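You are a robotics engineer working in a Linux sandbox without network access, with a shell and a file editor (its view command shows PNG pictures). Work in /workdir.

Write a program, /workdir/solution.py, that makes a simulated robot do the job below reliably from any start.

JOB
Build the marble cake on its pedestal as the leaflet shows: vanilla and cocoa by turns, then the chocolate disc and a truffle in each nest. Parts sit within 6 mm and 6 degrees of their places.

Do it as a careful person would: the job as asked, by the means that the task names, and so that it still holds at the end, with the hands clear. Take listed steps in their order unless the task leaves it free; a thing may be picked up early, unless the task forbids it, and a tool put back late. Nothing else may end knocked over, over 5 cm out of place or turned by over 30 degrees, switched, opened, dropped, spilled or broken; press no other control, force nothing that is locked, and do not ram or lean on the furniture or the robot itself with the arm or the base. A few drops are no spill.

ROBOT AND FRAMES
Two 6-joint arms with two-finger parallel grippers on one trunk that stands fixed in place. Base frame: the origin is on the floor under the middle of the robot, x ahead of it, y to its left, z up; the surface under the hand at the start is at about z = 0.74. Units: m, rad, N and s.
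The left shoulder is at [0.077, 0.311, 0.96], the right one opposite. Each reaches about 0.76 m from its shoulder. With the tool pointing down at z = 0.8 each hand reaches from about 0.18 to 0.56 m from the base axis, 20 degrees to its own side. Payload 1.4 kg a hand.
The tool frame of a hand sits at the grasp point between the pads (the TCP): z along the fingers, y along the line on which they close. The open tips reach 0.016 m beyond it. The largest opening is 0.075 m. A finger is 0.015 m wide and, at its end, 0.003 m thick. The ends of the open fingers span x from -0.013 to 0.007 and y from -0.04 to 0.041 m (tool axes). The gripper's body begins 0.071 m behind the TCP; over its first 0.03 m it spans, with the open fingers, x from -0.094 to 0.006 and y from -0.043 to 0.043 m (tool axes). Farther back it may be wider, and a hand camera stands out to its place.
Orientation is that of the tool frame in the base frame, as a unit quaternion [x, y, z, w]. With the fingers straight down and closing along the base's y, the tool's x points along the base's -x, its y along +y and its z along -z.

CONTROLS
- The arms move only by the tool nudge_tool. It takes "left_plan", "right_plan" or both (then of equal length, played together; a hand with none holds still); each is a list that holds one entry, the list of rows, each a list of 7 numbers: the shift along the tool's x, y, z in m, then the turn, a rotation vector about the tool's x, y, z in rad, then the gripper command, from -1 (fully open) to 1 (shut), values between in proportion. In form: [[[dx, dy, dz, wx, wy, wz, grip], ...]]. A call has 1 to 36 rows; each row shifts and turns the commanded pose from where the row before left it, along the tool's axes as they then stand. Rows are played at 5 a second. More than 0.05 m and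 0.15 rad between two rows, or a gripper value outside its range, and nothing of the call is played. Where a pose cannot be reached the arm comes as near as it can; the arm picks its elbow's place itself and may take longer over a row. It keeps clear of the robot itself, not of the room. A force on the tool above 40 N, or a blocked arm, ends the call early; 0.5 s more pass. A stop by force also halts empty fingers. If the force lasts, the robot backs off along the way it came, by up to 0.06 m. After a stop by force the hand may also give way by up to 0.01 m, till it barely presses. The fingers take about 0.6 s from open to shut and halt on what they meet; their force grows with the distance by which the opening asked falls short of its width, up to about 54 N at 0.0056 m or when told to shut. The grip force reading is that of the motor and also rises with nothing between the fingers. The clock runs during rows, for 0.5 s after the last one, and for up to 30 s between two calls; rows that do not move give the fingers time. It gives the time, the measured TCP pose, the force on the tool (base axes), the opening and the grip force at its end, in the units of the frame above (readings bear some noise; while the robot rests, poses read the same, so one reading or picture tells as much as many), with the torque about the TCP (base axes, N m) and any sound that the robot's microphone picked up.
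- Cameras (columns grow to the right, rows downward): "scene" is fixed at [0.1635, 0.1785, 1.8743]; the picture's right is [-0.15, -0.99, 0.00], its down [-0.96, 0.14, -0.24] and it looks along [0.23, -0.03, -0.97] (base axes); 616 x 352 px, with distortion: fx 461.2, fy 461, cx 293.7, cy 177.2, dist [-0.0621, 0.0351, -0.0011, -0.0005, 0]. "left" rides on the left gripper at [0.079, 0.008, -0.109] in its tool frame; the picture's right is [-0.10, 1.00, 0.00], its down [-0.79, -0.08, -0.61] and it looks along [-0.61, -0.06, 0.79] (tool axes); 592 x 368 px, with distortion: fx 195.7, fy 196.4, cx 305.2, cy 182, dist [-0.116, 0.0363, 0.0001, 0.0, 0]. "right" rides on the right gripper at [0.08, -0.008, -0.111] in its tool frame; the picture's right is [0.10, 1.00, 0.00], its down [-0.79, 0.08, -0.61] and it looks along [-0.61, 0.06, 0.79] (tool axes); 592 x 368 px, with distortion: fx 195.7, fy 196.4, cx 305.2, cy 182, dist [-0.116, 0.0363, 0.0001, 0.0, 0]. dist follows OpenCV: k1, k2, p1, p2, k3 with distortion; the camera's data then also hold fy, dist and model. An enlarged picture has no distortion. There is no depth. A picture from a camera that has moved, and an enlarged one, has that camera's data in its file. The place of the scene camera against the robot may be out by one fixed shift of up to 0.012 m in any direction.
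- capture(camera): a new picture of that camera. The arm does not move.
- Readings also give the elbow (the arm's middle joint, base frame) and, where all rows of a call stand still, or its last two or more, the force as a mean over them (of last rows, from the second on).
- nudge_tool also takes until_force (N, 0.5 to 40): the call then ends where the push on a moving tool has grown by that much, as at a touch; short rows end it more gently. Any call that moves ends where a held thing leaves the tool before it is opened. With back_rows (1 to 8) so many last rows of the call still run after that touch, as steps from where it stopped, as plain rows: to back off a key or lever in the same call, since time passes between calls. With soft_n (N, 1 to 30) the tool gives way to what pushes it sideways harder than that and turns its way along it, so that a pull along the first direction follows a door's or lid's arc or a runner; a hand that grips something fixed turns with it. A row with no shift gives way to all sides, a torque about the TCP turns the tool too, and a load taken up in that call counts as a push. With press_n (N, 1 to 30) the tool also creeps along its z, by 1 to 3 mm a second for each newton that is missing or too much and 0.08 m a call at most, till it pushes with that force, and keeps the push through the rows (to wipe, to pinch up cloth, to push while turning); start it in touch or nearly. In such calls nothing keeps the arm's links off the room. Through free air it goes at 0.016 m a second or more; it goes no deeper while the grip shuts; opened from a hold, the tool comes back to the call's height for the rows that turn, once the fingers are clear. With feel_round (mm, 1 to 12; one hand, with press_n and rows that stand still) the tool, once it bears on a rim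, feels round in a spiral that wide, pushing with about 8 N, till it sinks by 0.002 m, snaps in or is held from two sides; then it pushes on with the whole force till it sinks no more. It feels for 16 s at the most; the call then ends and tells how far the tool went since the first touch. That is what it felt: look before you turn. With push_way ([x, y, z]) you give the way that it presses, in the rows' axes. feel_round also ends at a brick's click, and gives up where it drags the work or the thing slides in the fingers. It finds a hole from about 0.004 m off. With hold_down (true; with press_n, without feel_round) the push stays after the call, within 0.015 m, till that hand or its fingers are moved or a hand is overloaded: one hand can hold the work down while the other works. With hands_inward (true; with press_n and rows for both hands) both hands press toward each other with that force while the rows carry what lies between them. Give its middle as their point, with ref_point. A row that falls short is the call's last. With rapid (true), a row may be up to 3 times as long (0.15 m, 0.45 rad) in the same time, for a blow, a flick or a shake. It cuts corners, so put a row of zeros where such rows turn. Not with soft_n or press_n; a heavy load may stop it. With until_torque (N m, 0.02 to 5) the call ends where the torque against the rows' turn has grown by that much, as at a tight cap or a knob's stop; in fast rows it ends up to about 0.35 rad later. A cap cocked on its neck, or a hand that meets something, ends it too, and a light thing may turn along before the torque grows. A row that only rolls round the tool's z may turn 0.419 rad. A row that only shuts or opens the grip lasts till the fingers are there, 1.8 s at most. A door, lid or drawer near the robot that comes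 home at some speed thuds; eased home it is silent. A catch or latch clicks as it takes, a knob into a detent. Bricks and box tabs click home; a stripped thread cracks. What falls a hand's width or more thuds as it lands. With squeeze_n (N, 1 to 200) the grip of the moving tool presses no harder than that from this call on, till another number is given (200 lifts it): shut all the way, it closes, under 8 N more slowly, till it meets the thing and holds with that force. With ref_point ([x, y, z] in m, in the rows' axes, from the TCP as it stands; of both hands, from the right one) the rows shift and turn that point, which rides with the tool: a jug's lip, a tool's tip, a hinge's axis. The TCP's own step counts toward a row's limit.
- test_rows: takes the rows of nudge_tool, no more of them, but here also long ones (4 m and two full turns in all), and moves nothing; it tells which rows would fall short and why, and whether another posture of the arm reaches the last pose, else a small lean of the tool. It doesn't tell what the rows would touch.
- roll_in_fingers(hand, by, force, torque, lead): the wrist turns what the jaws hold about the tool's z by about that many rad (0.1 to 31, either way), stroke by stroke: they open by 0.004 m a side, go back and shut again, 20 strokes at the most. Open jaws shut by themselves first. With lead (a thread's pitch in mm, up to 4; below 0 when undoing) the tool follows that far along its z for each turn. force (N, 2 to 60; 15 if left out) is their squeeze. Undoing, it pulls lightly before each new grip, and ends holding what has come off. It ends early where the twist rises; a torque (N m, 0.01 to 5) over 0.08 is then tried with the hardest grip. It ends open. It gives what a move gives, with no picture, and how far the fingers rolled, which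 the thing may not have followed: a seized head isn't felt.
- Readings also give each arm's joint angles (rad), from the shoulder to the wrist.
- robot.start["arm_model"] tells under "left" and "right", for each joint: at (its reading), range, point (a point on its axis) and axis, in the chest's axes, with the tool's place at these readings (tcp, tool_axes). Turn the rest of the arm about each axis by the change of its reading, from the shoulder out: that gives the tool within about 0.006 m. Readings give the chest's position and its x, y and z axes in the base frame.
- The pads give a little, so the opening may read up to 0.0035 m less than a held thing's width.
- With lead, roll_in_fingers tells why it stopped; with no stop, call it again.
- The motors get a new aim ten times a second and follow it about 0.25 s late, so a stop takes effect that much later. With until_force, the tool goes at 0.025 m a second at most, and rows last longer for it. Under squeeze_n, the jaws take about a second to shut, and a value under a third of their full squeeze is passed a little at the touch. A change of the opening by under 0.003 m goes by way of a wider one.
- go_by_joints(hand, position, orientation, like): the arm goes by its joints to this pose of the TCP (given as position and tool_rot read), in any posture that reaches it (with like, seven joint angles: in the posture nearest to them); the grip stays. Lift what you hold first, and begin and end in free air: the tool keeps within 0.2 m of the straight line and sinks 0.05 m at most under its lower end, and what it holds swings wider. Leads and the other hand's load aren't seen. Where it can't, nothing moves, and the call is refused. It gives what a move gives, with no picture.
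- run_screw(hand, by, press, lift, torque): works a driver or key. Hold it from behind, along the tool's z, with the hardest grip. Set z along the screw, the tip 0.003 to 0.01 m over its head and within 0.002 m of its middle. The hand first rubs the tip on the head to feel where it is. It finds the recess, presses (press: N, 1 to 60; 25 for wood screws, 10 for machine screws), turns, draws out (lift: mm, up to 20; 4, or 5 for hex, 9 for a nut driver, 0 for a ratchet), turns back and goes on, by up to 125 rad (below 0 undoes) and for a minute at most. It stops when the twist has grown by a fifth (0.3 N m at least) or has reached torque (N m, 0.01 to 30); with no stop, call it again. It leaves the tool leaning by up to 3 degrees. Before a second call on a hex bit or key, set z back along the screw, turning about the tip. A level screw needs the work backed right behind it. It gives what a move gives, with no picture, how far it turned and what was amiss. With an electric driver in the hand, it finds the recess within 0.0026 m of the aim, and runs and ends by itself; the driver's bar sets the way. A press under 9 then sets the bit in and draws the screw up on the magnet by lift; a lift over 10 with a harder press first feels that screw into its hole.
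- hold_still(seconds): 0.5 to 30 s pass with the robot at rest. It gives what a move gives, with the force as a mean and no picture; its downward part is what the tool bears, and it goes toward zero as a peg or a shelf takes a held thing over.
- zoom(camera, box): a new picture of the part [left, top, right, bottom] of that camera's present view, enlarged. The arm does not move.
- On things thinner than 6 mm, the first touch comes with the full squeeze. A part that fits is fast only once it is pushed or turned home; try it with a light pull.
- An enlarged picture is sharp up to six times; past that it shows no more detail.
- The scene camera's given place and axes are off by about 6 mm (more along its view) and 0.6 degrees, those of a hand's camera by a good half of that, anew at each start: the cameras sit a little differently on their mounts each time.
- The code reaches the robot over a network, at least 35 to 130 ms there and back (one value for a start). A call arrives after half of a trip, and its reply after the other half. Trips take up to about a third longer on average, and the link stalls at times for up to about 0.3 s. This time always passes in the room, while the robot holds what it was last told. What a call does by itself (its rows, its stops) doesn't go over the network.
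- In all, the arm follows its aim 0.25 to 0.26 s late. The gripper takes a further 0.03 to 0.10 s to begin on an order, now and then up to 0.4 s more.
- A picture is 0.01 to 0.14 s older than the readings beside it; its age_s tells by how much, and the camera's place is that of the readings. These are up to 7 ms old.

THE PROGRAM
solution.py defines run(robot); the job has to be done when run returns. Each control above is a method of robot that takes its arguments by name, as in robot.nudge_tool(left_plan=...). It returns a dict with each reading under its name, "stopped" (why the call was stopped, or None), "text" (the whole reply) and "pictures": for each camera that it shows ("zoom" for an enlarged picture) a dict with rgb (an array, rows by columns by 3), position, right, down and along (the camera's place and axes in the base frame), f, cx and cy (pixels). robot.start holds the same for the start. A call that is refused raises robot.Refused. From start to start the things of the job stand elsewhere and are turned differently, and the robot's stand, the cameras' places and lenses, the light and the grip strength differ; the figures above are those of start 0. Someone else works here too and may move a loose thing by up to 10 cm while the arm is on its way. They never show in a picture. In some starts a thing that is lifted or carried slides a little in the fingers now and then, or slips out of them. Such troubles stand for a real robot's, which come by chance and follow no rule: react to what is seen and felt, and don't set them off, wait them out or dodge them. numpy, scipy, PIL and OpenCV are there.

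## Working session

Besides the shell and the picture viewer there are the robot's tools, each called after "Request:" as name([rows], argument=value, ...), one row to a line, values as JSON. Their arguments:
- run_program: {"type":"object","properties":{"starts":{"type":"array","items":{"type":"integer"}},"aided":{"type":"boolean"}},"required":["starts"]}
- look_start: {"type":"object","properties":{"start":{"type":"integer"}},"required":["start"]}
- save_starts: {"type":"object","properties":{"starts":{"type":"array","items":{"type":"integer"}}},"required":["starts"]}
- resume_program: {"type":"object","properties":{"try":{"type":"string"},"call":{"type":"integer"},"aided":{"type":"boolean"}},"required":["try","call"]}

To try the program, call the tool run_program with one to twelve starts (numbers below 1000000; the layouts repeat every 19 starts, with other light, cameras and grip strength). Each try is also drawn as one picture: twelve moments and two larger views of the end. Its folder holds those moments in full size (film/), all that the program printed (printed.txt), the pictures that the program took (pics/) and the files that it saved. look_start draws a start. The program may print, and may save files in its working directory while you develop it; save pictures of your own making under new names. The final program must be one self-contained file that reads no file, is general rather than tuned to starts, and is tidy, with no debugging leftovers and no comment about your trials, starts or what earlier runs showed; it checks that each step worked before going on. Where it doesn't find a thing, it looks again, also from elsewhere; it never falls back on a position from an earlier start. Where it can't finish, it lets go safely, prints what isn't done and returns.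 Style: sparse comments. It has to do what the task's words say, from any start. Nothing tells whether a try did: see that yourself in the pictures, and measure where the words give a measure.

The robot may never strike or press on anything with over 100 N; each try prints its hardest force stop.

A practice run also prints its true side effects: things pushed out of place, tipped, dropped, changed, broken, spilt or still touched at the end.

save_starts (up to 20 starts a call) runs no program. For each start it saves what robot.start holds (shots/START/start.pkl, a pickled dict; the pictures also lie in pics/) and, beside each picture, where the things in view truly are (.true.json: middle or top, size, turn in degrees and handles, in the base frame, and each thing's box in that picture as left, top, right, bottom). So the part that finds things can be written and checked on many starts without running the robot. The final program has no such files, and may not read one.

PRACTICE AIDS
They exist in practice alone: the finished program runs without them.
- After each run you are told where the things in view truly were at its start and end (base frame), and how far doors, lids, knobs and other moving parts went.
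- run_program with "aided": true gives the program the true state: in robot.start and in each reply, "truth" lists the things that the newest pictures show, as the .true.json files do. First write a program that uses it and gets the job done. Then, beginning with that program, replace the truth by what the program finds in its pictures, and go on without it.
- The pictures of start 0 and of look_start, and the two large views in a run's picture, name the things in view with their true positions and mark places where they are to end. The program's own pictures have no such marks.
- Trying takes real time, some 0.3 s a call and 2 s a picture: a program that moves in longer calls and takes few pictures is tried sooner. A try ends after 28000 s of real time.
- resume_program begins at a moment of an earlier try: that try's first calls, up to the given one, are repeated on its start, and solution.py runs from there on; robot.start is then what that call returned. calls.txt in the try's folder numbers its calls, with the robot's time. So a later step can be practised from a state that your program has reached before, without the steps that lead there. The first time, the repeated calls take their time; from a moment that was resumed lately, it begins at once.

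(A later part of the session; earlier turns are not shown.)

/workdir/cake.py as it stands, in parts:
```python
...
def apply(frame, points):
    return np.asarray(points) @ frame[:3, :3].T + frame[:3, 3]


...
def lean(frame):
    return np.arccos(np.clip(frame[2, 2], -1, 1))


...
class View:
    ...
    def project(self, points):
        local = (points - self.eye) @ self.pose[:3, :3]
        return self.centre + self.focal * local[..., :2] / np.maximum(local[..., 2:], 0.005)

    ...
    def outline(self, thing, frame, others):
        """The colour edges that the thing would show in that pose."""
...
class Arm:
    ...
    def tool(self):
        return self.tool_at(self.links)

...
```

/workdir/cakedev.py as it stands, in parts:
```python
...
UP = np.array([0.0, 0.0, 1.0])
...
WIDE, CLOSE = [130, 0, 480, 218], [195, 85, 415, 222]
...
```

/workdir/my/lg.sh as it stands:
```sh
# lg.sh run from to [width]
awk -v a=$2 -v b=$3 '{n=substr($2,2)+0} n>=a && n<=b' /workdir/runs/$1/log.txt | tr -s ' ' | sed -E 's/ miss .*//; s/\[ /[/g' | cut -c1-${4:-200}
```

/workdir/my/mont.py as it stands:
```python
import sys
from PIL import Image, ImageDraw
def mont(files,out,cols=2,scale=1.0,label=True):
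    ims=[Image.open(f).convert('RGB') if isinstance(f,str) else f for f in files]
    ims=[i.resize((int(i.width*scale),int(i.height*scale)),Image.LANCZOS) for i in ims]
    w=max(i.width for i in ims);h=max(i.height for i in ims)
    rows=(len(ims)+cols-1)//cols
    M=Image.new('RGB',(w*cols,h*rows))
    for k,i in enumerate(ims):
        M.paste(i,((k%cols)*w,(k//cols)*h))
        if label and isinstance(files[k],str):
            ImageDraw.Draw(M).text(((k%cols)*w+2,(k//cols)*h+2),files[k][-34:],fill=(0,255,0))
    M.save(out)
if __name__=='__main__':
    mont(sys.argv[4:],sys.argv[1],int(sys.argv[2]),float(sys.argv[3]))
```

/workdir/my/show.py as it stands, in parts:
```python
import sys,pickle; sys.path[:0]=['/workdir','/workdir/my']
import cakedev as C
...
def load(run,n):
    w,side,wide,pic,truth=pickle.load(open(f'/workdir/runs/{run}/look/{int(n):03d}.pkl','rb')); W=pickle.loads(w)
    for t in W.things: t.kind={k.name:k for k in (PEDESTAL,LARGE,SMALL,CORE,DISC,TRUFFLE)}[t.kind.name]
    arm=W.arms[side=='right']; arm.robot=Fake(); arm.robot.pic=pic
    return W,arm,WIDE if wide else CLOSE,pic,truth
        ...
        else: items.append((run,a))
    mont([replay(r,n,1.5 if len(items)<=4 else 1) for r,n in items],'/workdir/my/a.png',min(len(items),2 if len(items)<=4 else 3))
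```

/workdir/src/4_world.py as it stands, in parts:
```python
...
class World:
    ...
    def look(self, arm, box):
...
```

Request:
run_program(starts=[38,39,59,41,42,44,45,46,47,49,52,55], aided=true)

```text
start 38: the program ran to its end; ended at 610 s after 454 calls; force stops 0; side effects: none; picture: runs/009_start38/film.png
truly, at the start (base frame, m): cake pedestal middle [0.411, 0.264, 0.76], turned -86.0 degrees; large vanilla ring middle [0.326, 0.619, 0.758], turned -88.0 degrees; small cocoa ring middle [0.309, 0.075, 0.758], turned -90.0 degrees; vanilla core middle [0.426, -0.028, 0.758], turned -90.0 degrees; large cocoa ring middle [0.332, 0.463, 0.758], turned -88.0 degrees; small vanilla ring middle [0.325, -0.112, 0.758], turned -21.0 degrees; cocoa core middle [0.505, -0.257, 0.754], turned 73.0 degrees; large vanilla ring middle [0.482, 0.624, 0.758], turned -88.0 degrees; small cocoa ring middle [0.429, 0.075, 0.758], turned -90.0 degrees; vanilla core middle [0.391, -0.219, 0.754], turned -15.0 degrees; marbled chocolate disc middle [0.488, 0.468, 0.761], turned -88.0 degrees; pink truffle middle [0.515, 0.08, 0.755], turned -76.0 degrees; pink truffle middle [0.522, 0.042, 0.755], turned -90.0 degrees; pink truffle middle [0.522, -0.013, 0.755], turned -90.0 degrees; pink truffle middle [0.497, -0.067, 0.755], turned 140.0 degrees; pink truffle middle [0.503, -0.148, 0.755], turned 176.0 degrees
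truly, at the end (base frame, m): cake pedestal middle [0.411, 0.264, 0.76], turned -86.0 degrees; large vanilla ring middle [0.411, 0.265, 0.794], turned -166.0 degrees; small cocoa ring middle [0.412, 0.265, 0.794], turned -46.0 degrees; vanilla core middle [0.412, 0.264, 0.794], turned -61.0 degrees; large cocoa ring middle [0.411, 0.264, 0.822], turned -149.0 degrees; small vanilla ring middle [0.411, 0.264, 0.822], turned 36.0 degrees; cocoa core middle [0.412, 0.264, 0.822], turned 165.0 degrees; large vanilla ring middle [0.411, 0.265, 0.85], turned -148.0 degrees; small cocoa ring middle [0.41, 0.265, 0.85], turned -60.0 degrees; vanilla core middle [0.411, 0.265, 0.85], turned 63.0 degrees; marbled chocolate disc middle [0.412, 0.263, 0.881], turned -92.0 degrees; pink truffle middle [0.427, 0.306, 0.881], turned -2.0 degrees; pink truffle middle [0.376, 0.291, 0.881], turned -90.0 degrees; pink truffle middle [0.458, 0.262, 0.881], turned -15.0 degrees; pink truffle middle [0.374, 0.238, 0.881], turned -143.0 degrees; pink truffle middle [0.425, 0.219, 0.881], turned -142.0 degrees

start 39: the program ran to its end; ended at 798 s after 581 calls; force stops 0; side effects: none; picture: runs/009_start39/film.png
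truly, at the start (base frame, m): cake pedestal middle [0.484, 0.205, 0.76], turned -90.0 degrees; large vanilla ring middle [0.36, 0.572, 0.758], turned -91.0 degrees; small cocoa ring middle [0.359, 0.025, 0.758], turned -90.0 degrees; vanilla core middle [0.342, 0.177, 0.754], turned 91.0 degrees; large cocoa ring middle [0.356, 0.416, 0.758], turned -91.0 degrees; small vanilla ring middle [0.346, -0.294, 0.754], turned -87.0 degrees; cocoa core middle [0.42, -0.091, 0.758], turned 94.0 degrees; large vanilla ring middle [0.516, 0.569, 0.758], turned -91.0 degrees; small cocoa ring middle [0.479, 0.025, 0.758], turned -90.0 degrees; vanilla core middle [0.515, -0.247, 0.754], turned -28.0 degrees; marbled chocolate disc middle [0.512, 0.413, 0.761], turned -91.0 degrees; pink truffle middle [0.554, 0.039, 0.755], turned 17.0 degrees; pink truffle middle [0.572, -0.008, 0.755], turned -90.0 degrees; pink truffle middle [0.572, -0.063, 0.755], turned -90.0 degrees; pink truffle middle [0.572, -0.118, 0.755], turned -90.0 degrees; pink truffle middle [0.572, -0.173, 0.755], turned -90.0 degrees
truly, at the end (base frame, m): cake pedestal middle [0.484, 0.205, 0.76], turned -90.0 degrees; large vanilla ring middle [0.483, 0.205, 0.794], turned -138.0 degrees; small cocoa ring middle [0.484, 0.206, 0.794], turned -60.0 degrees; vanilla core middle [0.484, 0.205, 0.794], turned 93.0 degrees; large cocoa ring middle [0.484, 0.206, 0.822], turned -137.0 degrees; small vanilla ring middle [0.485, 0.205, 0.822], turned -57.0 degrees; cocoa core middle [0.484, 0.204, 0.822], turned 131.0 degrees; large vanilla ring middle [0.484, 0.204, 0.85], turned -122.0 degrees; small cocoa ring middle [0.483, 0.204, 0.85], turned -57.0 degrees; vanilla core middle [0.483, 0.205, 0.85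], turned 63.0 degrees; marbled chocolate disc middle [0.483, 0.205, 0.881], turned -87.0 degrees; pink truffle middle [0.496, 0.249, 0.881], turned 28.0 degrees; pink truffle middle [0.443, 0.231, 0.881], turned -30.0 degrees; pink truffle middle [0.528, 0.208, 0.881], turned -27.0 degrees; pink truffle middle [0.45, 0.177, 0.88], turned -54.0 degrees; pink truffle middle [0.499, 0.162, 0.881], turned -44.0 degrees

start 59: the program ran to its end; ended at 649 s after 476 calls; force stops 0; side effects: none; picture: runs/009_start59/film.png
truly, at the start (base frame, m): cake pedestal middle [0.427, 0.167, 0.76], turned -93.0 degrees; large vanilla ring middle [0.306, 0.518, 0.758], turned -90.0 degrees; small cocoa ring middle [0.309, -0.025, 0.758], turned -90.0 degrees; vanilla core middle [0.273, 0.156, 0.754], turned -131.0 degrees; large cocoa ring middle [0.307, 0.362, 0.758], turned -90.0 degrees; small vanilla ring middle [0.309, -0.145, 0.758], turned -90.0 degrees; cocoa core middle [0.486, -0.335, 0.754], turned 42.0 degrees; large vanilla ring middle [0.462, 0.519, 0.758], turned -90.0 degrees; small cocoa ring middle [0.427, -0.103, 0.758], turned 113.0 degrees; vanilla core middle [0.287, -0.296, 0.754], turned -78.0 degrees; marbled chocolate disc middle [0.463, 0.363, 0.761], turned -90.0 degrees; pink truffle middle [0.522, -0.003, 0.755], turned -90.0 degrees; pink truffle middle [0.522, -0.058, 0.755], turned -90.0 degrees; pink truffle middle [0.522, -0.113, 0.755], turned -90.0 degrees; pink truffle middle [0.522, -0.168, 0.755], turned -90.0 degrees; pink truffle middle [0.532, -0.206, 0.755], turned -93.0 degrees
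truly, at the end (base frame, m): cake pedestal middle [0.427, 0.167, 0.76], turned -93.0 degrees; large vanilla ring middle [0.427, 0.166, 0.794], turned -136.0 degrees; small cocoa ring middle [0.427, 0.166, 0.794], turned -59.0 degrees; vanilla core middle [0.427, 0.166, 0.794], turned -85.0 degrees; large cocoa ring middle [0.427, 0.17, 0.822], turned -165.0 degrees; small vanilla ring middle [0.428, 0.168, 0.822], turned -58.0 degrees; cocoa core middle [0.427, 0.168, 0.822], turned 134.0 degrees; large vanilla ring middle [0.427, 0.168, 0.85], turned -151.0 degrees; small cocoa ring middle [0.428, 0.167, 0.85], turned 112.0 degrees; vanilla core middle [0.428, 0.166, 0.85], turned 59.0 degrees; marbled chocolate disc middle [0.427, 0.167, 0.881], turned -163.0 degrees; pink truffle middle [0.442, 0.21, 0.881], turned -28.0 degrees; pink truffle middle [0.389, 0.195, 0.881], turned -62.0 degrees; pink truffle middle [0.473, 0.166, 0.881], turned -30.0 degrees; pink truffle middle [0.389, 0.141, 0.881], turned -148.0 degrees; pink truffle middle [0.441, 0.122, 0.881], turned -45.0 degrees

start 41: the program ran to its end; ended at 647 s after 494 calls; force stops 0; side effects: none; picture: runs/009_start41/film.png
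truly, at the start (base frame, m): cake pedestal middle [0.364, 0.204, 0.76], turned -90.0 degrees; large vanilla ring middle [0.271, 0.587, 0.758], turned -95.0 degrees; small cocoa ring middle [0.259, 0.025, 0.758], turned -90.0 degrees; vanilla core middle [0.289, -0.258, 0.754], turned 8.0 degrees; large cocoa ring middle [0.257, 0.432, 0.758], turned -95.0 degrees; small vanilla ring middle [0.259, -0.095, 0.758], turned -90.0 degrees; cocoa core middle [0.414, -0.111, 0.758], turned -94.0 degrees; large vanilla ring middle [0.426, 0.573, 0.758], turned -95.0 degrees; small cocoa ring middle [0.379, 0.025, 0.758], turned -90.0 degrees; vanilla core middle [0.297, -0.181, 0.758], turned 64.0 degrees; marbled chocolate disc middle [0.412, 0.418, 0.761], turned -95.0 degrees; pink truffle middle [0.472, 0.047, 0.755], turned -90.0 degrees; pink truffle middle [0.472, -0.008, 0.755], turned -90.0 degrees; pink truffle middle [0.472, -0.063, 0.755], turned -90.0 degrees; pink truffle middle [0.472, -0.118, 0.755], turned -90.0 degrees; pink truffle middle [0.472, -0.173, 0.755], turned -90.0 degrees
truly, at the end (base frame, m): cake pedestal middle [0.364, 0.204, 0.76], turned -90.0 degrees; large vanilla ring middle [0.364, 0.206, 0.794], turned 157.0 degrees; small cocoa ring middle [0.364, 0.204, 0.794], turned -45.0 degrees; vanilla core middle [0.365, 0.203, 0.85], turned 36.0 degrees; large cocoa ring middle [0.363, 0.202, 0.822], turned -169.0 degrees; small vanilla ring middle [0.365, 0.203, 0.822], turned -45.0 degrees; cocoa core middle [0.365, 0.203, 0.822], turned -53.0 degrees; large vanilla ring middle [0.365, 0.204, 0.85], turned -156.0 degrees; small cocoa ring middle [0.364, 0.203, 0.85], turned -78.0 degrees; vanilla core middle [0.366, 0.205, 0.794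], turned 79.0 degrees; marbled chocolate disc middle [0.364, 0.204, 0.881], turned -162.0 degrees; pink truffle middle [0.377, 0.248, 0.881], turned -90.0 degrees; pink truffle middle [0.326, 0.231, 0.881], turned -75.0 degrees; pink truffle middle [0.41, 0.204, 0.881], turned -42.0 degrees; pink truffle middle [0.327, 0.177, 0.881], turned -93.0 degrees; pink truffle middle [0.377, 0.16, 0.881], turned -45.0 degrees

start 42: the program ran to its end; ended at 784 s after 552 calls; force stops 0; side effects: none; picture: runs/009_start42/film.png
truly, at the start (base frame, m): cake pedestal middle [0.443, 0.175, 0.76], turned -87.0 degrees; large vanilla ring middle [0.387, 0.524, 0.758], turned -90.0 degrees; small cocoa ring middle [0.359, -0.025, 0.758], turned -90.0 degrees; vanilla core middle [0.404, -0.33, 0.754], turned -177.0 degrees; large cocoa ring middle [0.386, 0.368, 0.758], turned -90.0 degrees; small vanilla ring middle [0.359, -0.145, 0.758], turned -90.0 degrees; cocoa core middle [0.547, -0.36, 0.754], turned -126.0 degrees; large vanilla ring middle [0.543, 0.523, 0.758], turned -90.0 degrees; small cocoa ring middle [0.479, -0.025, 0.758], turned -90.0 degrees; vanilla core middle [0.377, -0.238, 0.758], turned -31.0 degrees; marbled chocolate disc middle [0.542, 0.367, 0.761], turned -90.0 degrees; pink truffle middle [0.572, -0.003, 0.755], turned -90.0 degrees; pink truffle middle [0.572, -0.058, 0.755], turned -90.0 degrees; pink truffle middle [0.572, -0.113, 0.755], turned -90.0 degrees; pink truffle middle [0.572, -0.168, 0.755], turned -90.0 degrees; pink truffle middle [0.58, -0.277, 0.751], turned 127.0 degrees
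truly, at the end (base frame, m): cake pedestal middle [0.443, 0.175, 0.76], turned -87.0 degrees; large vanilla ring middle [0.442, 0.174, 0.794], turned -152.0 degrees; small cocoa ring middle [0.443, 0.174, 0.794], turned -60.0 degrees; vanilla core middle [0.442, 0.175, 0.85], turned -87.0 degrees; large cocoa ring middle [0.443, 0.176, 0.822], turned -120.0 degrees; small vanilla ring middle [0.443, 0.175, 0.822], turned -76.0 degrees; cocoa core middle [0.442, 0.176, 0.822], turned -39.0 degrees; large vanilla ring middle [0.443, 0.174, 0.85], turned -165.0 degrees; small cocoa ring middle [0.442, 0.176, 0.85], turned -77.0 degrees; vanilla core middle [0.443, 0.175, 0.794], turned 30.0 degrees; marbled chocolate disc middle [0.442, 0.175, 0.881], turned -161.0 degrees; pink truffle middle [0.456, 0.219, 0.881], turned -45.0 degrees; pink truffle middle [0.404, 0.203, 0.881], turned -72.0 degrees; pink truffle middle [0.488, 0.175, 0.881], turned -45.0 degrees; pink truffle middle [0.404, 0.148, 0.881], turned -62.0 degrees; pink truffle middle [0.457, 0.13, 0.881], turned -173.0 degrees

start 44: the program ran to its end; ended at 704 s after 519 calls; force stops 0; side effects: none; picture: runs/009_start44/film.png
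truly, at the start (base frame, m): cake pedestal middle [0.378, 0.156, 0.76], turned -92.0 degrees; large vanilla ring middle [0.256, 0.528, 0.758], turned -88.0 degrees; small cocoa ring middle [0.259, -0.025, 0.758], turned -90.0 degrees; vanilla core middle [0.306, -0.16, 0.758], turned -66.0 degrees; large cocoa ring middle [0.262, 0.372, 0.758], turned -88.0 degrees; small vanilla ring middle [0.428, -0.328, 0.754], turned 100.0 degrees; cocoa core middle [0.266, -0.302, 0.754], turned 18.0 degrees; large vanilla ring middle [0.412, 0.534, 0.758], turned -88.0 degrees; small cocoa ring middle [0.379, -0.025, 0.758], turned -90.0 degrees; vanilla core middle [0.377, -0.211, 0.758], turned -97.0 degrees; marbled chocolate disc middle [0.418, 0.378, 0.761], turned -88.0 degrees; pink truffle middle [0.463, -0.023, 0.755], turned -173.0 degrees; pink truffle middle [0.472, -0.058, 0.755], turned -90.0 degrees; pink truffle middle [0.472, -0.113, 0.755], turned -90.0 degrees; pink truffle middle [0.481, -0.163, 0.755], turned 56.0 degrees; pink truffle middle [0.472, -0.223, 0.755], turned -90.0 degrees
truly, at the end (base frame, m): cake pedestal middle [0.378, 0.156, 0.76], turned -92.0 degrees; large vanilla ring middle [0.378, 0.157, 0.794], turned -179.0 degrees; small cocoa ring middle [0.378, 0.156, 0.794], turned -60.0 degrees; vanilla core middle [0.378, 0.156, 0.794], turned -35.0 degrees; large cocoa ring middle [0.384, 0.168, 0.822], turned -177.0 degrees; small vanilla ring middle [0.384, 0.167, 0.822], turned -171.0 degrees; large vanilla ring middle [0.386, 0.172, 0.85], turned -146.0 degrees; small cocoa ring middle [0.385, 0.171, 0.85], turned -88.0 degrees; vanilla core middle [0.385, 0.17, 0.85], turned -21.0 degrees; marbled chocolate disc middle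 [0.387, 0.175, 0.881], turned -88.0 degrees; pink truffle middle [0.398, 0.218, 0.881], turned -98.0 degrees; pink truffle middle [0.348, 0.2, 0.881], turned -44.0 degrees; pink truffle middle [0.433, 0.175, 0.881], turned -31.0 degrees; pink truffle middle [0.35, 0.147, 0.881], turned 55.0 degrees; pink truffle middle [0.403, 0.131, 0.881], turned -31.0 degrees; large ring tray middle [0.337, 0.453, 0.745], turned -88.0 degrees

start 45: the program ran to its end; ended at 727 s after 538 calls; force stops 0; side effects: none; picture: runs/009_start45/film.png
truly, at the start (base frame, m): cake pedestal middle [0.434, 0.155, 0.76], turned -90.0 degrees; large vanilla ring middle [0.329, 0.514, 0.758], turned -88.0 degrees; small cocoa ring middle [0.309, -0.025, 0.758], turned -90.0 degrees; vanilla core middle [0.41, -0.12, 0.758], turned -26.0 degrees; large cocoa ring middle [0.335, 0.358, 0.758], turned -88.0 degrees; small vanilla ring middle [0.314, -0.163, 0.758], turned 5.0 degrees; cocoa core middle [0.344, -0.352, 0.754], turned -109.0 degrees; large vanilla ring middle [0.485, 0.52, 0.758], turned -88.0 degrees; small cocoa ring middle [0.429, -0.025, 0.758], turned -90.0 degrees; vanilla core middle [0.523, -0.306, 0.754], turned -74.0 degrees; marbled chocolate disc middle [0.491, 0.365, 0.761], turned -88.0 degrees; pink truffle middle [0.522, -0.003, 0.755], turned -90.0 degrees; pink truffle middle [0.54, -0.071, 0.755], turned -162.0 degrees; pink truffle middle [0.522, -0.113, 0.755], turned -90.0 degrees; pink truffle middle [0.522, -0.168, 0.755], turned -90.0 degrees; pink truffle middle [0.509, -0.237, 0.755], turned 136.0 degrees
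truly, at the end (base frame, m): cake pedestal middle [0.434, 0.155, 0.76], turned -90.0 degrees; large vanilla ring middle [0.433, 0.154, 0.794], turned -150.0 degrees; small cocoa ring middle [0.434, 0.156, 0.794], turned -61.0 degrees; vanilla core middle [0.434, 0.155, 0.794], turned 17.0 degrees; large cocoa ring middle [0.434, 0.156, 0.822], turned -132.0 degrees; small vanilla ring middle [0.435, 0.155, 0.822], turned 36.0 degrees; cocoa core middle [0.435, 0.154, 0.822], turned -19.0 degrees; large vanilla ring middle [0.435, 0.156, 0.85], turned -133.0 degrees; small cocoa ring middle [0.434, 0.155, 0.85], turned -75.0 degrees; vanilla core middle [0.434, 0.154, 0.85], turned 2.0 degrees; marbled chocolate disc middle [0.436, 0.159, 0.881], turned -90.0 degrees; pink truffle middle [0.449, 0.202, 0.881], turned -45.0 degrees; pink truffle middle [0.481, 0.16, 0.881], turned -70.0 degrees; pink truffle middle [0.399, 0.186, 0.881], turned -112.0 degrees; pink truffle middle [0.398, 0.131, 0.881], turned -60.0 degrees; pink truffle middle [0.449, 0.115, 0.881], turned 87.0 degrees

start 46: the program ran to its end; ended at 689 s after 497 calls; force stops 0; side effects: none; picture: runs/009_start46/film.png
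truly, at the start (base frame, m): cake pedestal middle [0.361, 0.169, 0.76], turned -89.0 degrees; large vanilla ring middle [0.281, 0.536, 0.758], turned -93.0 degrees; small cocoa ring middle [0.259, -0.025, 0.758], turned -90.0 degrees; vanilla core middle [0.405, -0.135, 0.758], turned -86.0 degrees; large cocoa ring middle [0.273, 0.38, 0.758], turned -93.0 degrees; small vanilla ring middle [0.259, -0.145, 0.758], turned -90.0 degrees; cocoa core middle [0.255, -0.231, 0.758], turned -88.0 degrees; large vanilla ring middle [0.437, 0.528, 0.758], turned -93.0 degrees; small cocoa ring middle [0.379, -0.025, 0.758], turned -90.0 degrees; vanilla core middle [0.441, -0.307, 0.754], turned -39.0 degrees; marbled chocolate disc middle [0.429, 0.372, 0.761], turned -93.0 degrees; pink truffle middle [0.45, -0.009, 0.755], turned 17.0 degrees; pink truffle middle [0.472, -0.058, 0.755], turned -90.0 degrees; pink truffle middle [0.472, -0.113, 0.755], turned -90.0 degrees; pink truffle middle [0.472, -0.168, 0.755], turned -90.0 degrees; pink truffle middle [0.472, -0.223, 0.755], turned -90.0 degrees
truly, at the end (base frame, m): cake pedestal middle [0.361, 0.169, 0.76], turned -89.0 degrees; large vanilla ring middle [0.359, 0.169, 0.794], turned -170.0 degrees; small cocoa ring middle [0.36, 0.169, 0.794], turned -46.0 degrees; vanilla core middle [0.361, 0.169, 0.794], turned 19.0 degrees; large cocoa ring middle [0.359, 0.169, 0.822], turned -168.0 degrees; small vanilla ring middle [0.36, 0.169, 0.822], turned -46.0 degrees; large vanilla ring middle [0.36, 0.169, 0.85], turned -153.0 degrees; small cocoa ring middle [0.36, 0.169, 0.85], turned -74.0 degrees; vanilla core middle [0.36, 0.169, 0.85], turned 50.0 degrees; marbled chocolate disc middle [0.361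, 0.169, 0.881], turned -88.0 degrees; pink truffle middle [0.373, 0.213, 0.881], turned 32.0 degrees; pink truffle middle [0.324, 0.195, 0.881], turned -60.0 degrees; pink truffle middle [0.406, 0.171, 0.881], turned -31.0 degrees; pink truffle middle [0.324, 0.141, 0.881], turned -44.0 degrees; pink truffle middle [0.377, 0.126, 0.881], turned -31.0 degrees; large ring tray middle [0.355, 0.454, 0.745], turned -93.0 degrees

start 47: the program ran to its end; ended at 588 s after 439 calls; force stops 0; side effects: none; picture: runs/009_start47/film.png
truly, at the start (base frame, m): cake pedestal middle [0.378, 0.223, 0.76], turned -93.0 degrees; large vanilla ring middle [0.256, 0.578, 0.758], turned -87.0 degrees; small cocoa ring middle [0.259, 0.025, 0.758], turned -90.0 degrees; vanilla core middle [0.376, -0.078, 0.758], turned -90.0 degrees; large cocoa ring middle [0.265, 0.422, 0.758], turned -87.0 degrees; small vanilla ring middle [0.273, -0.129, 0.758], turned 146.0 degrees; cocoa core middle [0.385, -0.156, 0.758], turned 54.0 degrees; large vanilla ring middle [0.412, 0.587, 0.758], turned -87.0 degrees; small cocoa ring middle [0.379, 0.025, 0.758], turned -90.0 degrees; vanilla core middle [0.453, -0.25, 0.754], turned 63.0 degrees; marbled chocolate disc middle [0.421, 0.431, 0.761], turned -87.0 degrees; pink truffle middle [0.472, 0.047, 0.755], turned -90.0 degrees; pink truffle middle [0.472, -0.008, 0.755], turned -90.0 degrees; pink truffle middle [0.472, -0.063, 0.755], turned -90.0 degrees; pink truffle middle [0.472, -0.118, 0.755], turned -90.0 degrees; pink truffle middle [0.472, -0.173, 0.755], turned -90.0 degrees
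truly, at the end (base frame, m): cake pedestal middle [0.378, 0.223, 0.76], turned -93.0 degrees; large vanilla ring middle [0.377, 0.223, 0.794], turned -161.0 degrees; small cocoa ring middle [0.378, 0.224, 0.794], turned -42.0 degrees; vanilla core middle [0.378, 0.223, 0.794], turned -60.0 degrees; large cocoa ring middle [0.378, 0.223, 0.822], turned -178.0 degrees; small vanilla ring middle [0.378, 0.223, 0.822], turned -171.0 degrees; cocoa core middle [0.379, 0.222, 0.822], turned 130.0 degrees; large vanilla ring middle [0.377, 0.223, 0.85], turned -146.0 degrees; small cocoa ring middle [0.378, 0.223, 0.85], turned -62.0 degrees; vanilla core middle [0.377, 0.223, 0.85], turned 141.0 degrees; marbled chocolate disc middle [0.377, 0.223, 0.881], turned -89.0 degrees; pink truffle middle [0.391, 0.267, 0.881], turned -76.0 degrees; pink truffle middle [0.341, 0.249, 0.881], turned -75.0 degrees; pink truffle middle [0.423, 0.226, 0.881], turned -76.0 degrees; pink truffle middle [0.342, 0.195, 0.881], turned -59.0 degrees; pink truffle middle [0.393, 0.18, 0.881], turned -45.0 degrees

start 49: the program ran to its end; ended at 622 s after 469 calls; force stops 0; side effects: none; picture: runs/009_start49/film.png
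truly, at the start (base frame, m): cake pedestal middle [0.418, 0.262, 0.76], turned -96.0 degrees; large vanilla ring middle [0.311, 0.621, 0.758], turned -85.0 degrees; small cocoa ring middle [0.309, 0.075, 0.758], turned -90.0 degrees; vanilla core middle [0.463, -0.076, 0.758], turned 114.0 degrees; large cocoa ring middle [0.324, 0.466, 0.758], turned -85.0 degrees; small vanilla ring middle [0.347, -0.25, 0.754], turned 80.0 degrees; cocoa core middle [0.489, -0.202, 0.754], turned 124.0 degrees; large vanilla ring middle [0.467, 0.634, 0.758], turned -85.0 degrees; small cocoa ring middle [0.429, 0.075, 0.758], turned -90.0 degrees; vanilla core middle [0.336, -0.026, 0.758], turned 57.0 degrees; marbled chocolate disc middle [0.48, 0.479, 0.761], turned -85.0 degrees; pink truffle middle [0.522, 0.097, 0.755], turned -90.0 degrees; pink truffle middle [0.522, 0.042, 0.755], turned -90.0 degrees; pink truffle middle [0.522, -0.013, 0.755], turned -90.0 degrees; pink truffle middle [0.522, -0.068, 0.755], turned -90.0 degrees; pink truffle middle [0.522, -0.123, 0.755], turned -90.0 degrees
truly, at the end (base frame, m): cake pedestal middle [0.418, 0.262, 0.76], turned -96.0 degrees; large vanilla ring middle [0.417, 0.26, 0.794], turned 172.0 degrees; small cocoa ring middle [0.418, 0.261, 0.794], turned -44.0 degrees; vanilla core middle [0.418, 0.262, 0.85], turned 158.0 degrees; large cocoa ring middle [0.418, 0.262, 0.822], turned -85.0 degrees; small vanilla ring middle [0.418, 0.262, 0.822], turned 169.0 degrees; cocoa core middle [0.418, 0.261, 0.822], turned -161.0 degrees; large vanilla ring middle [0.418, 0.262, 0.85], turned -101.0 degrees; small cocoa ring middle [0.417, 0.263, 0.85], turned -45.0 degrees; vanilla core middle [0.416, 0.261, 0.794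], turned 87.0 degrees; marbled chocolate disc middle [0.418, 0.262, 0.881], turned -90.0 degrees; pink truffle middle [0.431, 0.306, 0.881], turned -75.0 degrees; pink truffle middle [0.38, 0.289, 0.881], turned -75.0 degrees; pink truffle middle [0.465, 0.263, 0.881], turned -43.0 degrees; pink truffle middle [0.38, 0.235, 0.881], turned 15.0 degrees; pink truffle middle [0.432, 0.218, 0.881], turned -45.0 degrees

start 52: the program ran to its end; ended at 626 s after 468 calls; force stops 0; side effects: none; picture: runs/009_start52/film.png
truly, at the start (base frame, m): cake pedestal middle [0.384, 0.205, 0.76], turned -90.0 degrees; large vanilla ring middle [0.265, 0.57, 0.758], turned -89.0 degrees; small cocoa ring middle [0.259, 0.025, 0.758], turned -90.0 degrees; vanilla core middle [0.24, -0.254, 0.754], turned -1.0 degrees; large cocoa ring middle [0.267, 0.414, 0.758], turned -89.0 degrees; small vanilla ring middle [0.259, -0.095, 0.758], turned -90.0 degrees; cocoa core middle [0.363, -0.131, 0.758], turned -65.0 degrees; large vanilla ring middle [0.421, 0.572, 0.758], turned -89.0 degrees; small cocoa ring middle [0.379, 0.025, 0.758], turned -90.0 degrees; vanilla core middle [0.334, -0.253, 0.754], turned -43.0 degrees; marbled chocolate disc middle [0.423, 0.416, 0.761], turned -89.0 degrees; pink truffle middle [0.472, 0.047, 0.755], turned -90.0 degrees; pink truffle middle [0.495, 0.0, 0.755], turned -117.0 degrees; pink truffle middle [0.472, -0.063, 0.755], turned -90.0 degrees; pink truffle middle [0.477, -0.156, 0.755], turned -7.0 degrees; pink truffle middle [0.461, -0.237, 0.751], turned -178.0 degrees
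truly, at the end (base frame, m): cake pedestal middle [0.384, 0.205, 0.76], turned -90.0 degrees; large vanilla ring middle [0.383, 0.205, 0.794], turned -165.0 degrees; small cocoa ring middle [0.384, 0.206, 0.794], turned -42.0 degrees; vanilla core middle [0.383, 0.206, 0.794], turned 61.0 degrees; large cocoa ring middle [0.383, 0.205, 0.822], turned -165.0 degrees; small vanilla ring middle [0.383, 0.206, 0.822], turned -45.0 degrees; cocoa core middle [0.383, 0.206, 0.822], turned -36.0 degrees; large vanilla ring middle [0.384, 0.206, 0.85], turned -150.0 degrees; small cocoa ring middle [0.384, 0.206, 0.85], turned -60.0 degrees; vanilla core middle [0.383, 0.205, 0.85], turned 31.0 degrees; marbled chocolate disc middle [0.391, 0.215, 0.881], turned -160.0 degrees; pink truffle middle [0.404, 0.258, 0.881], turned -104.0 degrees; pink truffle middle [0.354, 0.24, 0.881], turned -84.0 degrees; pink truffle middle [0.436, 0.216, 0.881], turned -43.0 degrees; pink truffle middle [0.355, 0.186, 0.881], turned 24.0 degrees; pink truffle middle [0.408, 0.171, 0.881], turned 110.0 degrees

start 55: the program ran to its end; ended at 519 s after 399 calls; force stops 0; side effects: ck truffle2 is still touched; picture: runs/009_start55/film.png
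truly, at the start (base frame, m): cake pedestal middle [0.367, 0.158, 0.76], turned -92.0 degrees; large vanilla ring middle [0.283, 0.511, 0.758], turned -90.0 degrees; small cocoa ring middle [0.259, -0.025, 0.758], turned -90.0 degrees; vanilla core middle [0.355, -0.348, 0.754], turned -97.0 degrees; large cocoa ring middle [0.284, 0.355, 0.758], turned -90.0 degrees; small vanilla ring middle [0.259, -0.145, 0.758], turned -90.0 degrees; cocoa core middle [0.279, -0.307, 0.754], turned -130.0 degrees; large vanilla ring middle [0.439, 0.512, 0.758], turned -90.0 degrees; small cocoa ring middle [0.379, -0.025, 0.758], turned -90.0 degrees; vanilla core middle [0.409, -0.115, 0.758], turned 160.0 degrees; marbled chocolate disc middle [0.44, 0.356, 0.761], turned -90.0 degrees; pink truffle middle [0.472, -0.003, 0.755], turned -90.0 degrees; pink truffle middle [0.494, -0.073, 0.755], turned 81.0 degrees; pink truffle middle [0.472, -0.113, 0.755], turned -90.0 degrees; pink truffle middle [0.472, -0.168, 0.755], turned -90.0 degrees; pink truffle middle [0.472, -0.223, 0.755], turned -90.0 degrees
truly, at the end (base frame, m): cake pedestal middle [0.367, 0.158, 0.76], turned -92.0 degrees; large vanilla ring middle [0.368, 0.159, 0.794], turned -152.0 degrees; small cocoa ring middle [0.368, 0.158, 0.794], turned -60.0 degrees; large cocoa ring middle [0.373, 0.172, 0.822], turned -76.0 degrees; small vanilla ring middle [0.373, 0.171, 0.822], turned -43.0 degrees; large vanilla ring middle [0.375, 0.179, 0.85], turned -148.0 degrees; small cocoa ring middle [0.375, 0.178, 0.85], turned -86.0 degrees; vanilla core middle [0.368, 0.157, 0.794], turned -109.0 degrees; marbled chocolate disc middle [0.377, 0.183, 0.881], turned -85.0 degrees; pink truffle middle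 [0.386, 0.228, 0.881], turned -88.0 degrees; pink truffle middle [0.338, 0.206, 0.881], turned 55.0 degrees; pink truffle middle [0.318, -0.001, 0.756], turned -121.0 degrees; pink truffle middle [0.472, -0.168, 0.755], turned -90.0 degrees; pink truffle middle [0.472, -0.223, 0.755], turned -90.0 degrees; small ring tray middle [0.354, -0.113, 0.745], turned -90.0 degrees; large ring tray middle [0.362, 0.434, 0.745], turned -90.0 degrees
place")
cakedev.Setback: the truffle (pink) did not come to rest over its place
```

```bash
cd /workdir; cat > my/mv.py <<'E'
# true motions of things on the cake, and unexplained moves of loose things
import sys,glob,pickle,numpy as np
for run in sys.argv[1:]:
    fs=sorted(glob.glob(f'/workdir/runs/{run}/look/*.pkl'),key=lambda f:int(f.split('/')[-1][:-4])); last={}; P=None; out=[]
    for f in fs:
        n=int(f.split('/')[-1][:-4]); truth=pickle.load(open(f,'rb'))[4] or []
        for t in truth:
            if 'pedestal' in t['name']:
                if P is not None and abs(P-t['centre']).max()>.0015: out.append(f'{n} PED {np.round(1e3*(t["centre"]-P))}')
                P=np.array(t['centre'])
        for t in truth:
            z=t['foot_top_z'][0]
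            if P is not None and t['name'].split()[0] in('large','marbled') and 'tray' not in t['name'] and np.hypot(*(t['centre']-P)[:2])<.05 and t['tilt']==0 and min(abs(z-np.array([.78,.808,.836,.864])))<.0006:
                k=t['name'][0]+str(z); d=np.round(1e3*(t['centre']-P)[:2])
                if k in last and abs(d-last[k][1]).max()>1: out.append(f'#{last[k][0]}-{n} {k} {last[k][1]}>{d}')
                last[k]=n,d
    print(run,'; '.join(out).replace('.]',']').replace('. ',' '))
E
python my/mv.py $(cd runs; ls -d 009*); for r in runs/009*; do echo == $r; grep -E "LOST|SETBACK|TEXT|REFUSED" $r/log.txt | sed -E 's/^(.{14}).*(LOST.*)/\1 \2/' | cut -c1-160 | head -8; done
```

```text
009_start38 
009_start39 
009_start41 #61-64 l0.78 [0 0]>[0 2]
009_start42 
009_start44 #306-309 m0.864 [0 0]>[1 3]; #323-325 l0.808 [-1  0]>[0 2]; #422-424 l0.836 [1 2]>[2 6]; #422-424 m0.864 [2 4]>[3 8]; #424-431 l0.808 [1 3]>[ 6 12]; #424-431 l0.836 [2 6]>[ 8 16]; #424-431 m0.864 [3 8]>[ 9 19]
009_start45 #360-363 m0.864 [-1  0]>[0 2]; #363-367 l0.836 [-1  0]>[1 1]; #363-367 m0.864 [0 2]>[2 4]
009_start46 
009_start47 
009_start49 
009_start52 #423-425 m0.864 [ 0 -1]>[5 6]; #425-427 m0.864 [5 6]>[6 8]
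009_start55 #355-357 l0.808 [0 1]>[3 7]; #355-357 l0.836 [0 0]>[ 4 11]; #355-357 m0.864 [1 1]>[ 4 13]; #357-359 l0.808 [3 7]>[ 5 12]; #357-359 l0.836 [ 4 11]>[ 7 18]; #357-359 m0.864 [ 4 13]>[ 7 20]; #361-363 l0.808 [ 6 12]>[ 6 14]; #361-363 l0.836 [ 7 19]>[ 8 21]; #361-363 m0.864 [ 8 20]>[ 9 23]; #363-367 m0.864 [ 9 23]>[10 25]
009_start59 #121-124 l0.808 [-1 -1]>[0 3]
== runs/009_start38
== runs/009_start39
 193.2 #147    LOST D1
 657.2 #481   SETBACK the truffle (pink) did not come to rest over its place
 681.2 #498    LOST t13
 681.2 #498   SETBACK the truffle (pink) is not where it was
 699.6 #510   SETBACK the fingers missed the truffle (pink) or took more than it
== runs/009_start41
 530.7 #407   SETBACK the truffle (pink) did not go into its place
== runs/009_start42
== runs/009_start44
 583.5 #431   SETBACK the truffle (pink) did not go into its place
== runs/009_start45
 407.4 #309    LOST t12
 481.4 #363   SETBACK the truffle (pink) did not go into its place
== runs/009_start46
 215.8 #160    LOST cc9
 215.8 #160   SETBACK the core (cocoa) is not where it was
== runs/009_start47
 250.5 #193   SETBACK the fingers did not get round the large ring (vanilla)
== runs/009_start49
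== runs/009_start52
 568.4 #424   TEXT None ['the right forearm leant on something, up to 7 N']
 570.4 #426   TEXT None ['the right forearm leant on something, up to 7 N']
 572.5 #428   TEXT None ['the right forearm leant on something, up to 9 N']
 574.5 #430   TEXT None ['the right forearm leant on something, up to 10 N']
 574.5 #431   SETBACK the truffle (pink) did not come to rest over its place
 575.6 #432 TEXT None ['the right forearm leant on something, up to 10 N']
 577.7 #433 TEXT None ['the right forearm leant on something, up to 10 N']
== runs/009_start55
 482.7 #363   SETBACK the truffle (pink) did not come to rest over its place
 497.9 #375   SETBACK the truffle (pink) did not come to rest over its place
 509.3 #387   SETBACK the truffle (pink) did not come to rest over its place
 519.3 #399   SETBACK the truffle (pink) did not come to rest over its place
== runs/009_start59
```

```bash
cd /workdir; sh my/lg.sh 009_start55 354 359 170;  sh my/lg.sh 009_start52 422 426 170; sh my/lg.sh 009_start44 305 309 170; sh my/lg.sh 009_start45 355 360 170; sh my/lg.sh 009_start41 396 408 150 | grep -v look;  ls runs/009_start55/film runs/009_start52/film | tr '\n' ' '
```

```text
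 476.3 #354 travel r [319. -2.9 783.2] err [-3.5 0.5 -2.3 -8.1 9.1 -12.3] q [0.91, 0.71, 1.41, -2.25, 0.02, 0.26] open 0.0201
 476.3 #355 look r C 0.0s [-0. -0.1 -0. 0.1 -0. -0.1] hold [-3.8 0.4 5.5 -1. -276.2 1.7] H:.44/.44/32 H:.61/.58/28
 478.3 #356 adj [-1.6 4.1 8.8 250.1 -92.3 -16. ] -> [3.1 -1.2 1.9 4. -0.3 13.1] want [30. 266. -399. 385. -80. 0.]
 478.3 #357 look r C 0.1s [-0. -0. -0. 0. -0. -0.] hold [-1.3 0.3 1.4 -5.6 -92.8 -1.5] H:.69/.69/29 H:.83/.82/29
 479.6 #358 adj [3.5 -0.2 0.1 94.7 -28.3 12.7] -> [1.7 -1.6 8.5 0.6 5. 2.7] want [18. 112. -181. 164. -27. -36.]
 479.6 #359 look r C 0.0s [-0. -0. -0. 0. -0. -0.] hold [-0.1 -0. -0.1 -5.5 -17.4 -2.4] H:.75/.75/28 H:.72/.72/29
 566.7 #422 travel r [320.2 2.3 790. ] err [-1.8 2.4 -5.3 8.9 4.2 8. ] q [0.98, 1.06, 0.84, -1.72, -0.07, 0.46] open 0.02
 566.7 #423 look r C 0.0s [0. 0.1 -0. 0.1 -0.1 -0. ] hold [-0. 0.2 -0.6 14.9 -116.5 9.6] H:.81/.80/32
 568.4 #424 TEXT None ['the right forearm leant on something, up to 7 N']
 568.4 #424 adj [-2.1 3.7 11.6 122.5 -32. 5.5] -> [9.4 15.4 9.2 74.4 -34.5 -10.1] want [0. 192. -274. 204. -25. -25.]
 568.4 #425 look r C 0.0s [0. 0. -0. 0. -0. -0.] hold [0. -0. -0.4 2.9 -21.2 1.8] H:.88/.87/32
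 570.4 #426 TEXT None ['the right forearm leant on something, up to 7 N']
 570.4 #426 adj [8.8 16.2 9.7 94.9 -43.4 -10.6] -> [10.7 15. 13.5 68.2 -35.6 -9.7] want [0. 80. -69. 94. -8. 0.]
 412.7 #305 adj [0.4 -0.4 3.6 -13.6 -8.5 -6.7] -> [-0.7 0.2 0.6 -9.4 2. -15.4] want [0. 11. 0. 0. 0. -7.]
 412.7 #306 look l C 0.1s [-0. -0.1 0.1 -0.5 -0. -0.3] hold [0.1 -0. 0.2 0.5 -0.4 -0.4] H:.96/.96/25 P0:.86/.86/14 D1:.98/.98/154 Lv2:.93/.93/14 t13:1.00/1.00/30
 414.2 #307 gap 0.03 0.0296 0.0
 416.0 #308 glide [0.3 -0.5 1. -1. -8.7 -4.3] open 0.0296
 416.0 #309 look l W 0.1s [-0.4 -0.4 -0.2 0.3 0.1 0.3] P0:.82/.82/62 D1:.96/.90/240 Lv2:.91/.91/33 Lc3:.91/.91/34 Lv4:1.00/1.00/37 t13:.99/.99/82 t14:.95/.93/59 t15:1.00/
 416.0 #309 PLACED t14 (array([0.1, 0. , 0.3]), 4)
 416.0 #309 grasp l t15 2.05 0.4 0.9s
 416.0 #309 grasp r t15 0.01 0.1 0.3s
 416.0 #309 PICK right t15 [474.4 -57.2 743.3] 1
 475.8 #355 travel r [327.3 2.2 784.2] err [-0.5 0.6 -1.2 5.2 4.9 -3.2] q [0.86, 0.78, 1.27, -2.11, -0.01, 0.04] open 0.02
 475.8 #356 look r C 0.0s [-0. -0.2 -0. -0.1 0.1 -0.3] hold [-4.3 0.5 6.4 -9.5 -306.9 -0.9] H:.42/.42/31 H:.52/.48/29
 478.1 #357 adj [1.2 4.9 9.1 259. -169.1 -2.1] -> [-0.1 -3.8 -1.4 7.9 -4.9 7.4] want [14. 340. -542. 503. -43. 0.]
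 478.1 #358 look r C 0.0s [-0. -0.1 -0. -0. 0. -0.1] hold [-0.8 0.2 -0.2 -6. -34.8 -2. ] H:.68/.68/28 H:.72/.72/29
 479.2 #359 adj [-0.2 -3.1 -1.4 40.8 -17.7 8.8] -> [0.3 -0.3 0.3 5.8 -3.1 -29.4] want [0. 81. -152. 113. 0. -44.]
 479.2 #360 look r C 0.0s [-0. -0. -0. -0. 0. -0.] hold [-0.4 0.2 0.5 -8.9 -38.6 -3.2] H:.67/.67/30 H:.71/.71/28
 519.4 #396 adj [0.6 0.6 2.6 -9.8 -3.1 15.8] -> [2.6 1. 0.9 -8.9 -8. 14.5] want [0. 8. -4. 0. 0. 0.]
 520.4 #397 adj [2.6 1. 0.9 -8.9 -8. 14.5] -> [-1.8 0.5 1. -15.8 7.3 4.6] want [0. 0. 0. 10. 0. -8.]
 521.3 #398 adj [-1.8 0.5 1. -15.8 7.3 4.6] -> [-1. -0.1 1.1 -0.5 12.2 -5.8] want [-9. 0. 0. -7. 16. 0.]
 523.5 #399 gap 0 0.0198 12.6
 525.2 #400 glide [0.6 -0.5 -2.6 -4.8 5.2 4.9] open 0.0198
 525.2 #401 PLACE right [320. 0. 743.]
 528.0 #402 travel r [318.2 -2.8 785.9] err [-3.7 -1. -3.2 -1.7 5.7 0.7] q [0.87, 0.76, 1.32, -2.15, -0.0, 0.07] open 0.0198
 529.7 #404 adj [-3.6 -0.3 13.3 0.4 7.4 1.4] -> [-1.7 -0.5 0.6 -2.3 -5.1 5.4] want [0. 30. 4. -39. -12. 0.]
 530.7 #406 adj [-1.2 0.1 3.1 -0.1 -4.6 2.7] -> [-0.4 -1. -1.3 -5.1 -5.1 21.8] want [0. 11. -4. -7. 0. 18.]
 530.7 #407 SETBACK the truffle (pink) did not go into its place
runs/009_start52/film: 00_0s.png 01_27s.png 02_64s.png 03_87s.png 04_112s.png 05_146s.png 06_204s.png 07_258s.png 08_321s.png 09_399s.png 10_551s.png 11_626s.png  runs/009_start55/film: 00_0s.png 01_27s.png 02_50s.png 03_79s.png 04_104s.png 05_134s.png 06_170s.png 07_213s.png 08_270s.png 09_356s.png 10_440s.png 11_519s.png 
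```

View /workdir/runs/009_start55/film.png

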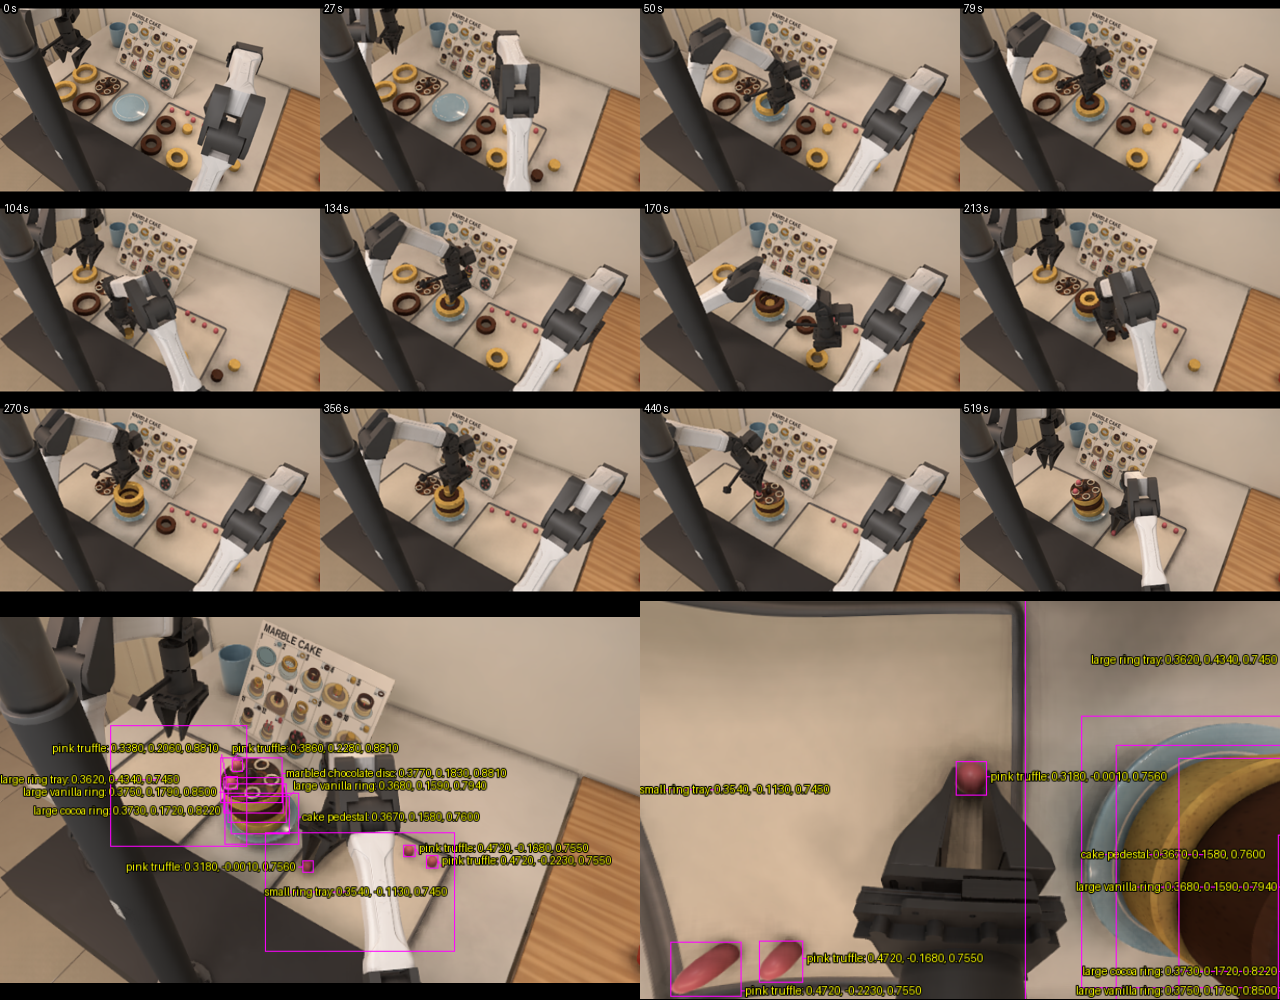

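```bash
cd /workdir; cat > my/held.py <<'E'
import sys; sys.path[:0]=['/workdir/my']
from show import *
out=[]
for a in sys.argv[1:]:
    if '_' in a: run=a; continue
    W,arm,box,pic,truth=load(run,a); W.map_ground=lambda v:None; h0=arm.hold.copy(); v=W.look(arm,box); p=arm.held
    k=2 if box is CLOSE else 1.5
    raw=cv2.resize((255*(pic['rgb']/255)**.7).astype(np.uint8),None,fx=k,fy=k,interpolation=cv2.INTER_CUBIC)
    for h,col in ((h0,(0,255,255)),(arm.hold,(0,255,0))):
        o=v.outline(p,arm.tool@h,W.known)
        for q in v.project(o.points): cv2.circle(raw,tuple(np.round((q+.5)*k-.5).astype(int)),1,col,-1)
    x,y=np.round(v.project(apply(p.pose,UP*p.kind.height/2))*k).astype(int); x=np.clip(x-190,0,raw.shape[1]-380); y=np.clip(y-190,0,raw.shape[0]-380)
    im=raw[y:y+380,x:x+380].copy(); t=min(truth,key=lambda t:norm(t['centre']-apply(p.pose,UP*p.kind.top/2)))
    cv2.putText(im,f'{run[4:]} {a} true {t["tilt"]} est {np.degrees(lean(p.pose)):.0f}',(5,15),0,.5,(255,255,0)); out.append(Image.fromarray(im))
mont(out,'/workdir/my/a.png',4)
E
python my/held.py 009_start55 353 355 357 009_start45 354 356 009_start52 421 423 009_start41 407
```

```text
(no output)
```

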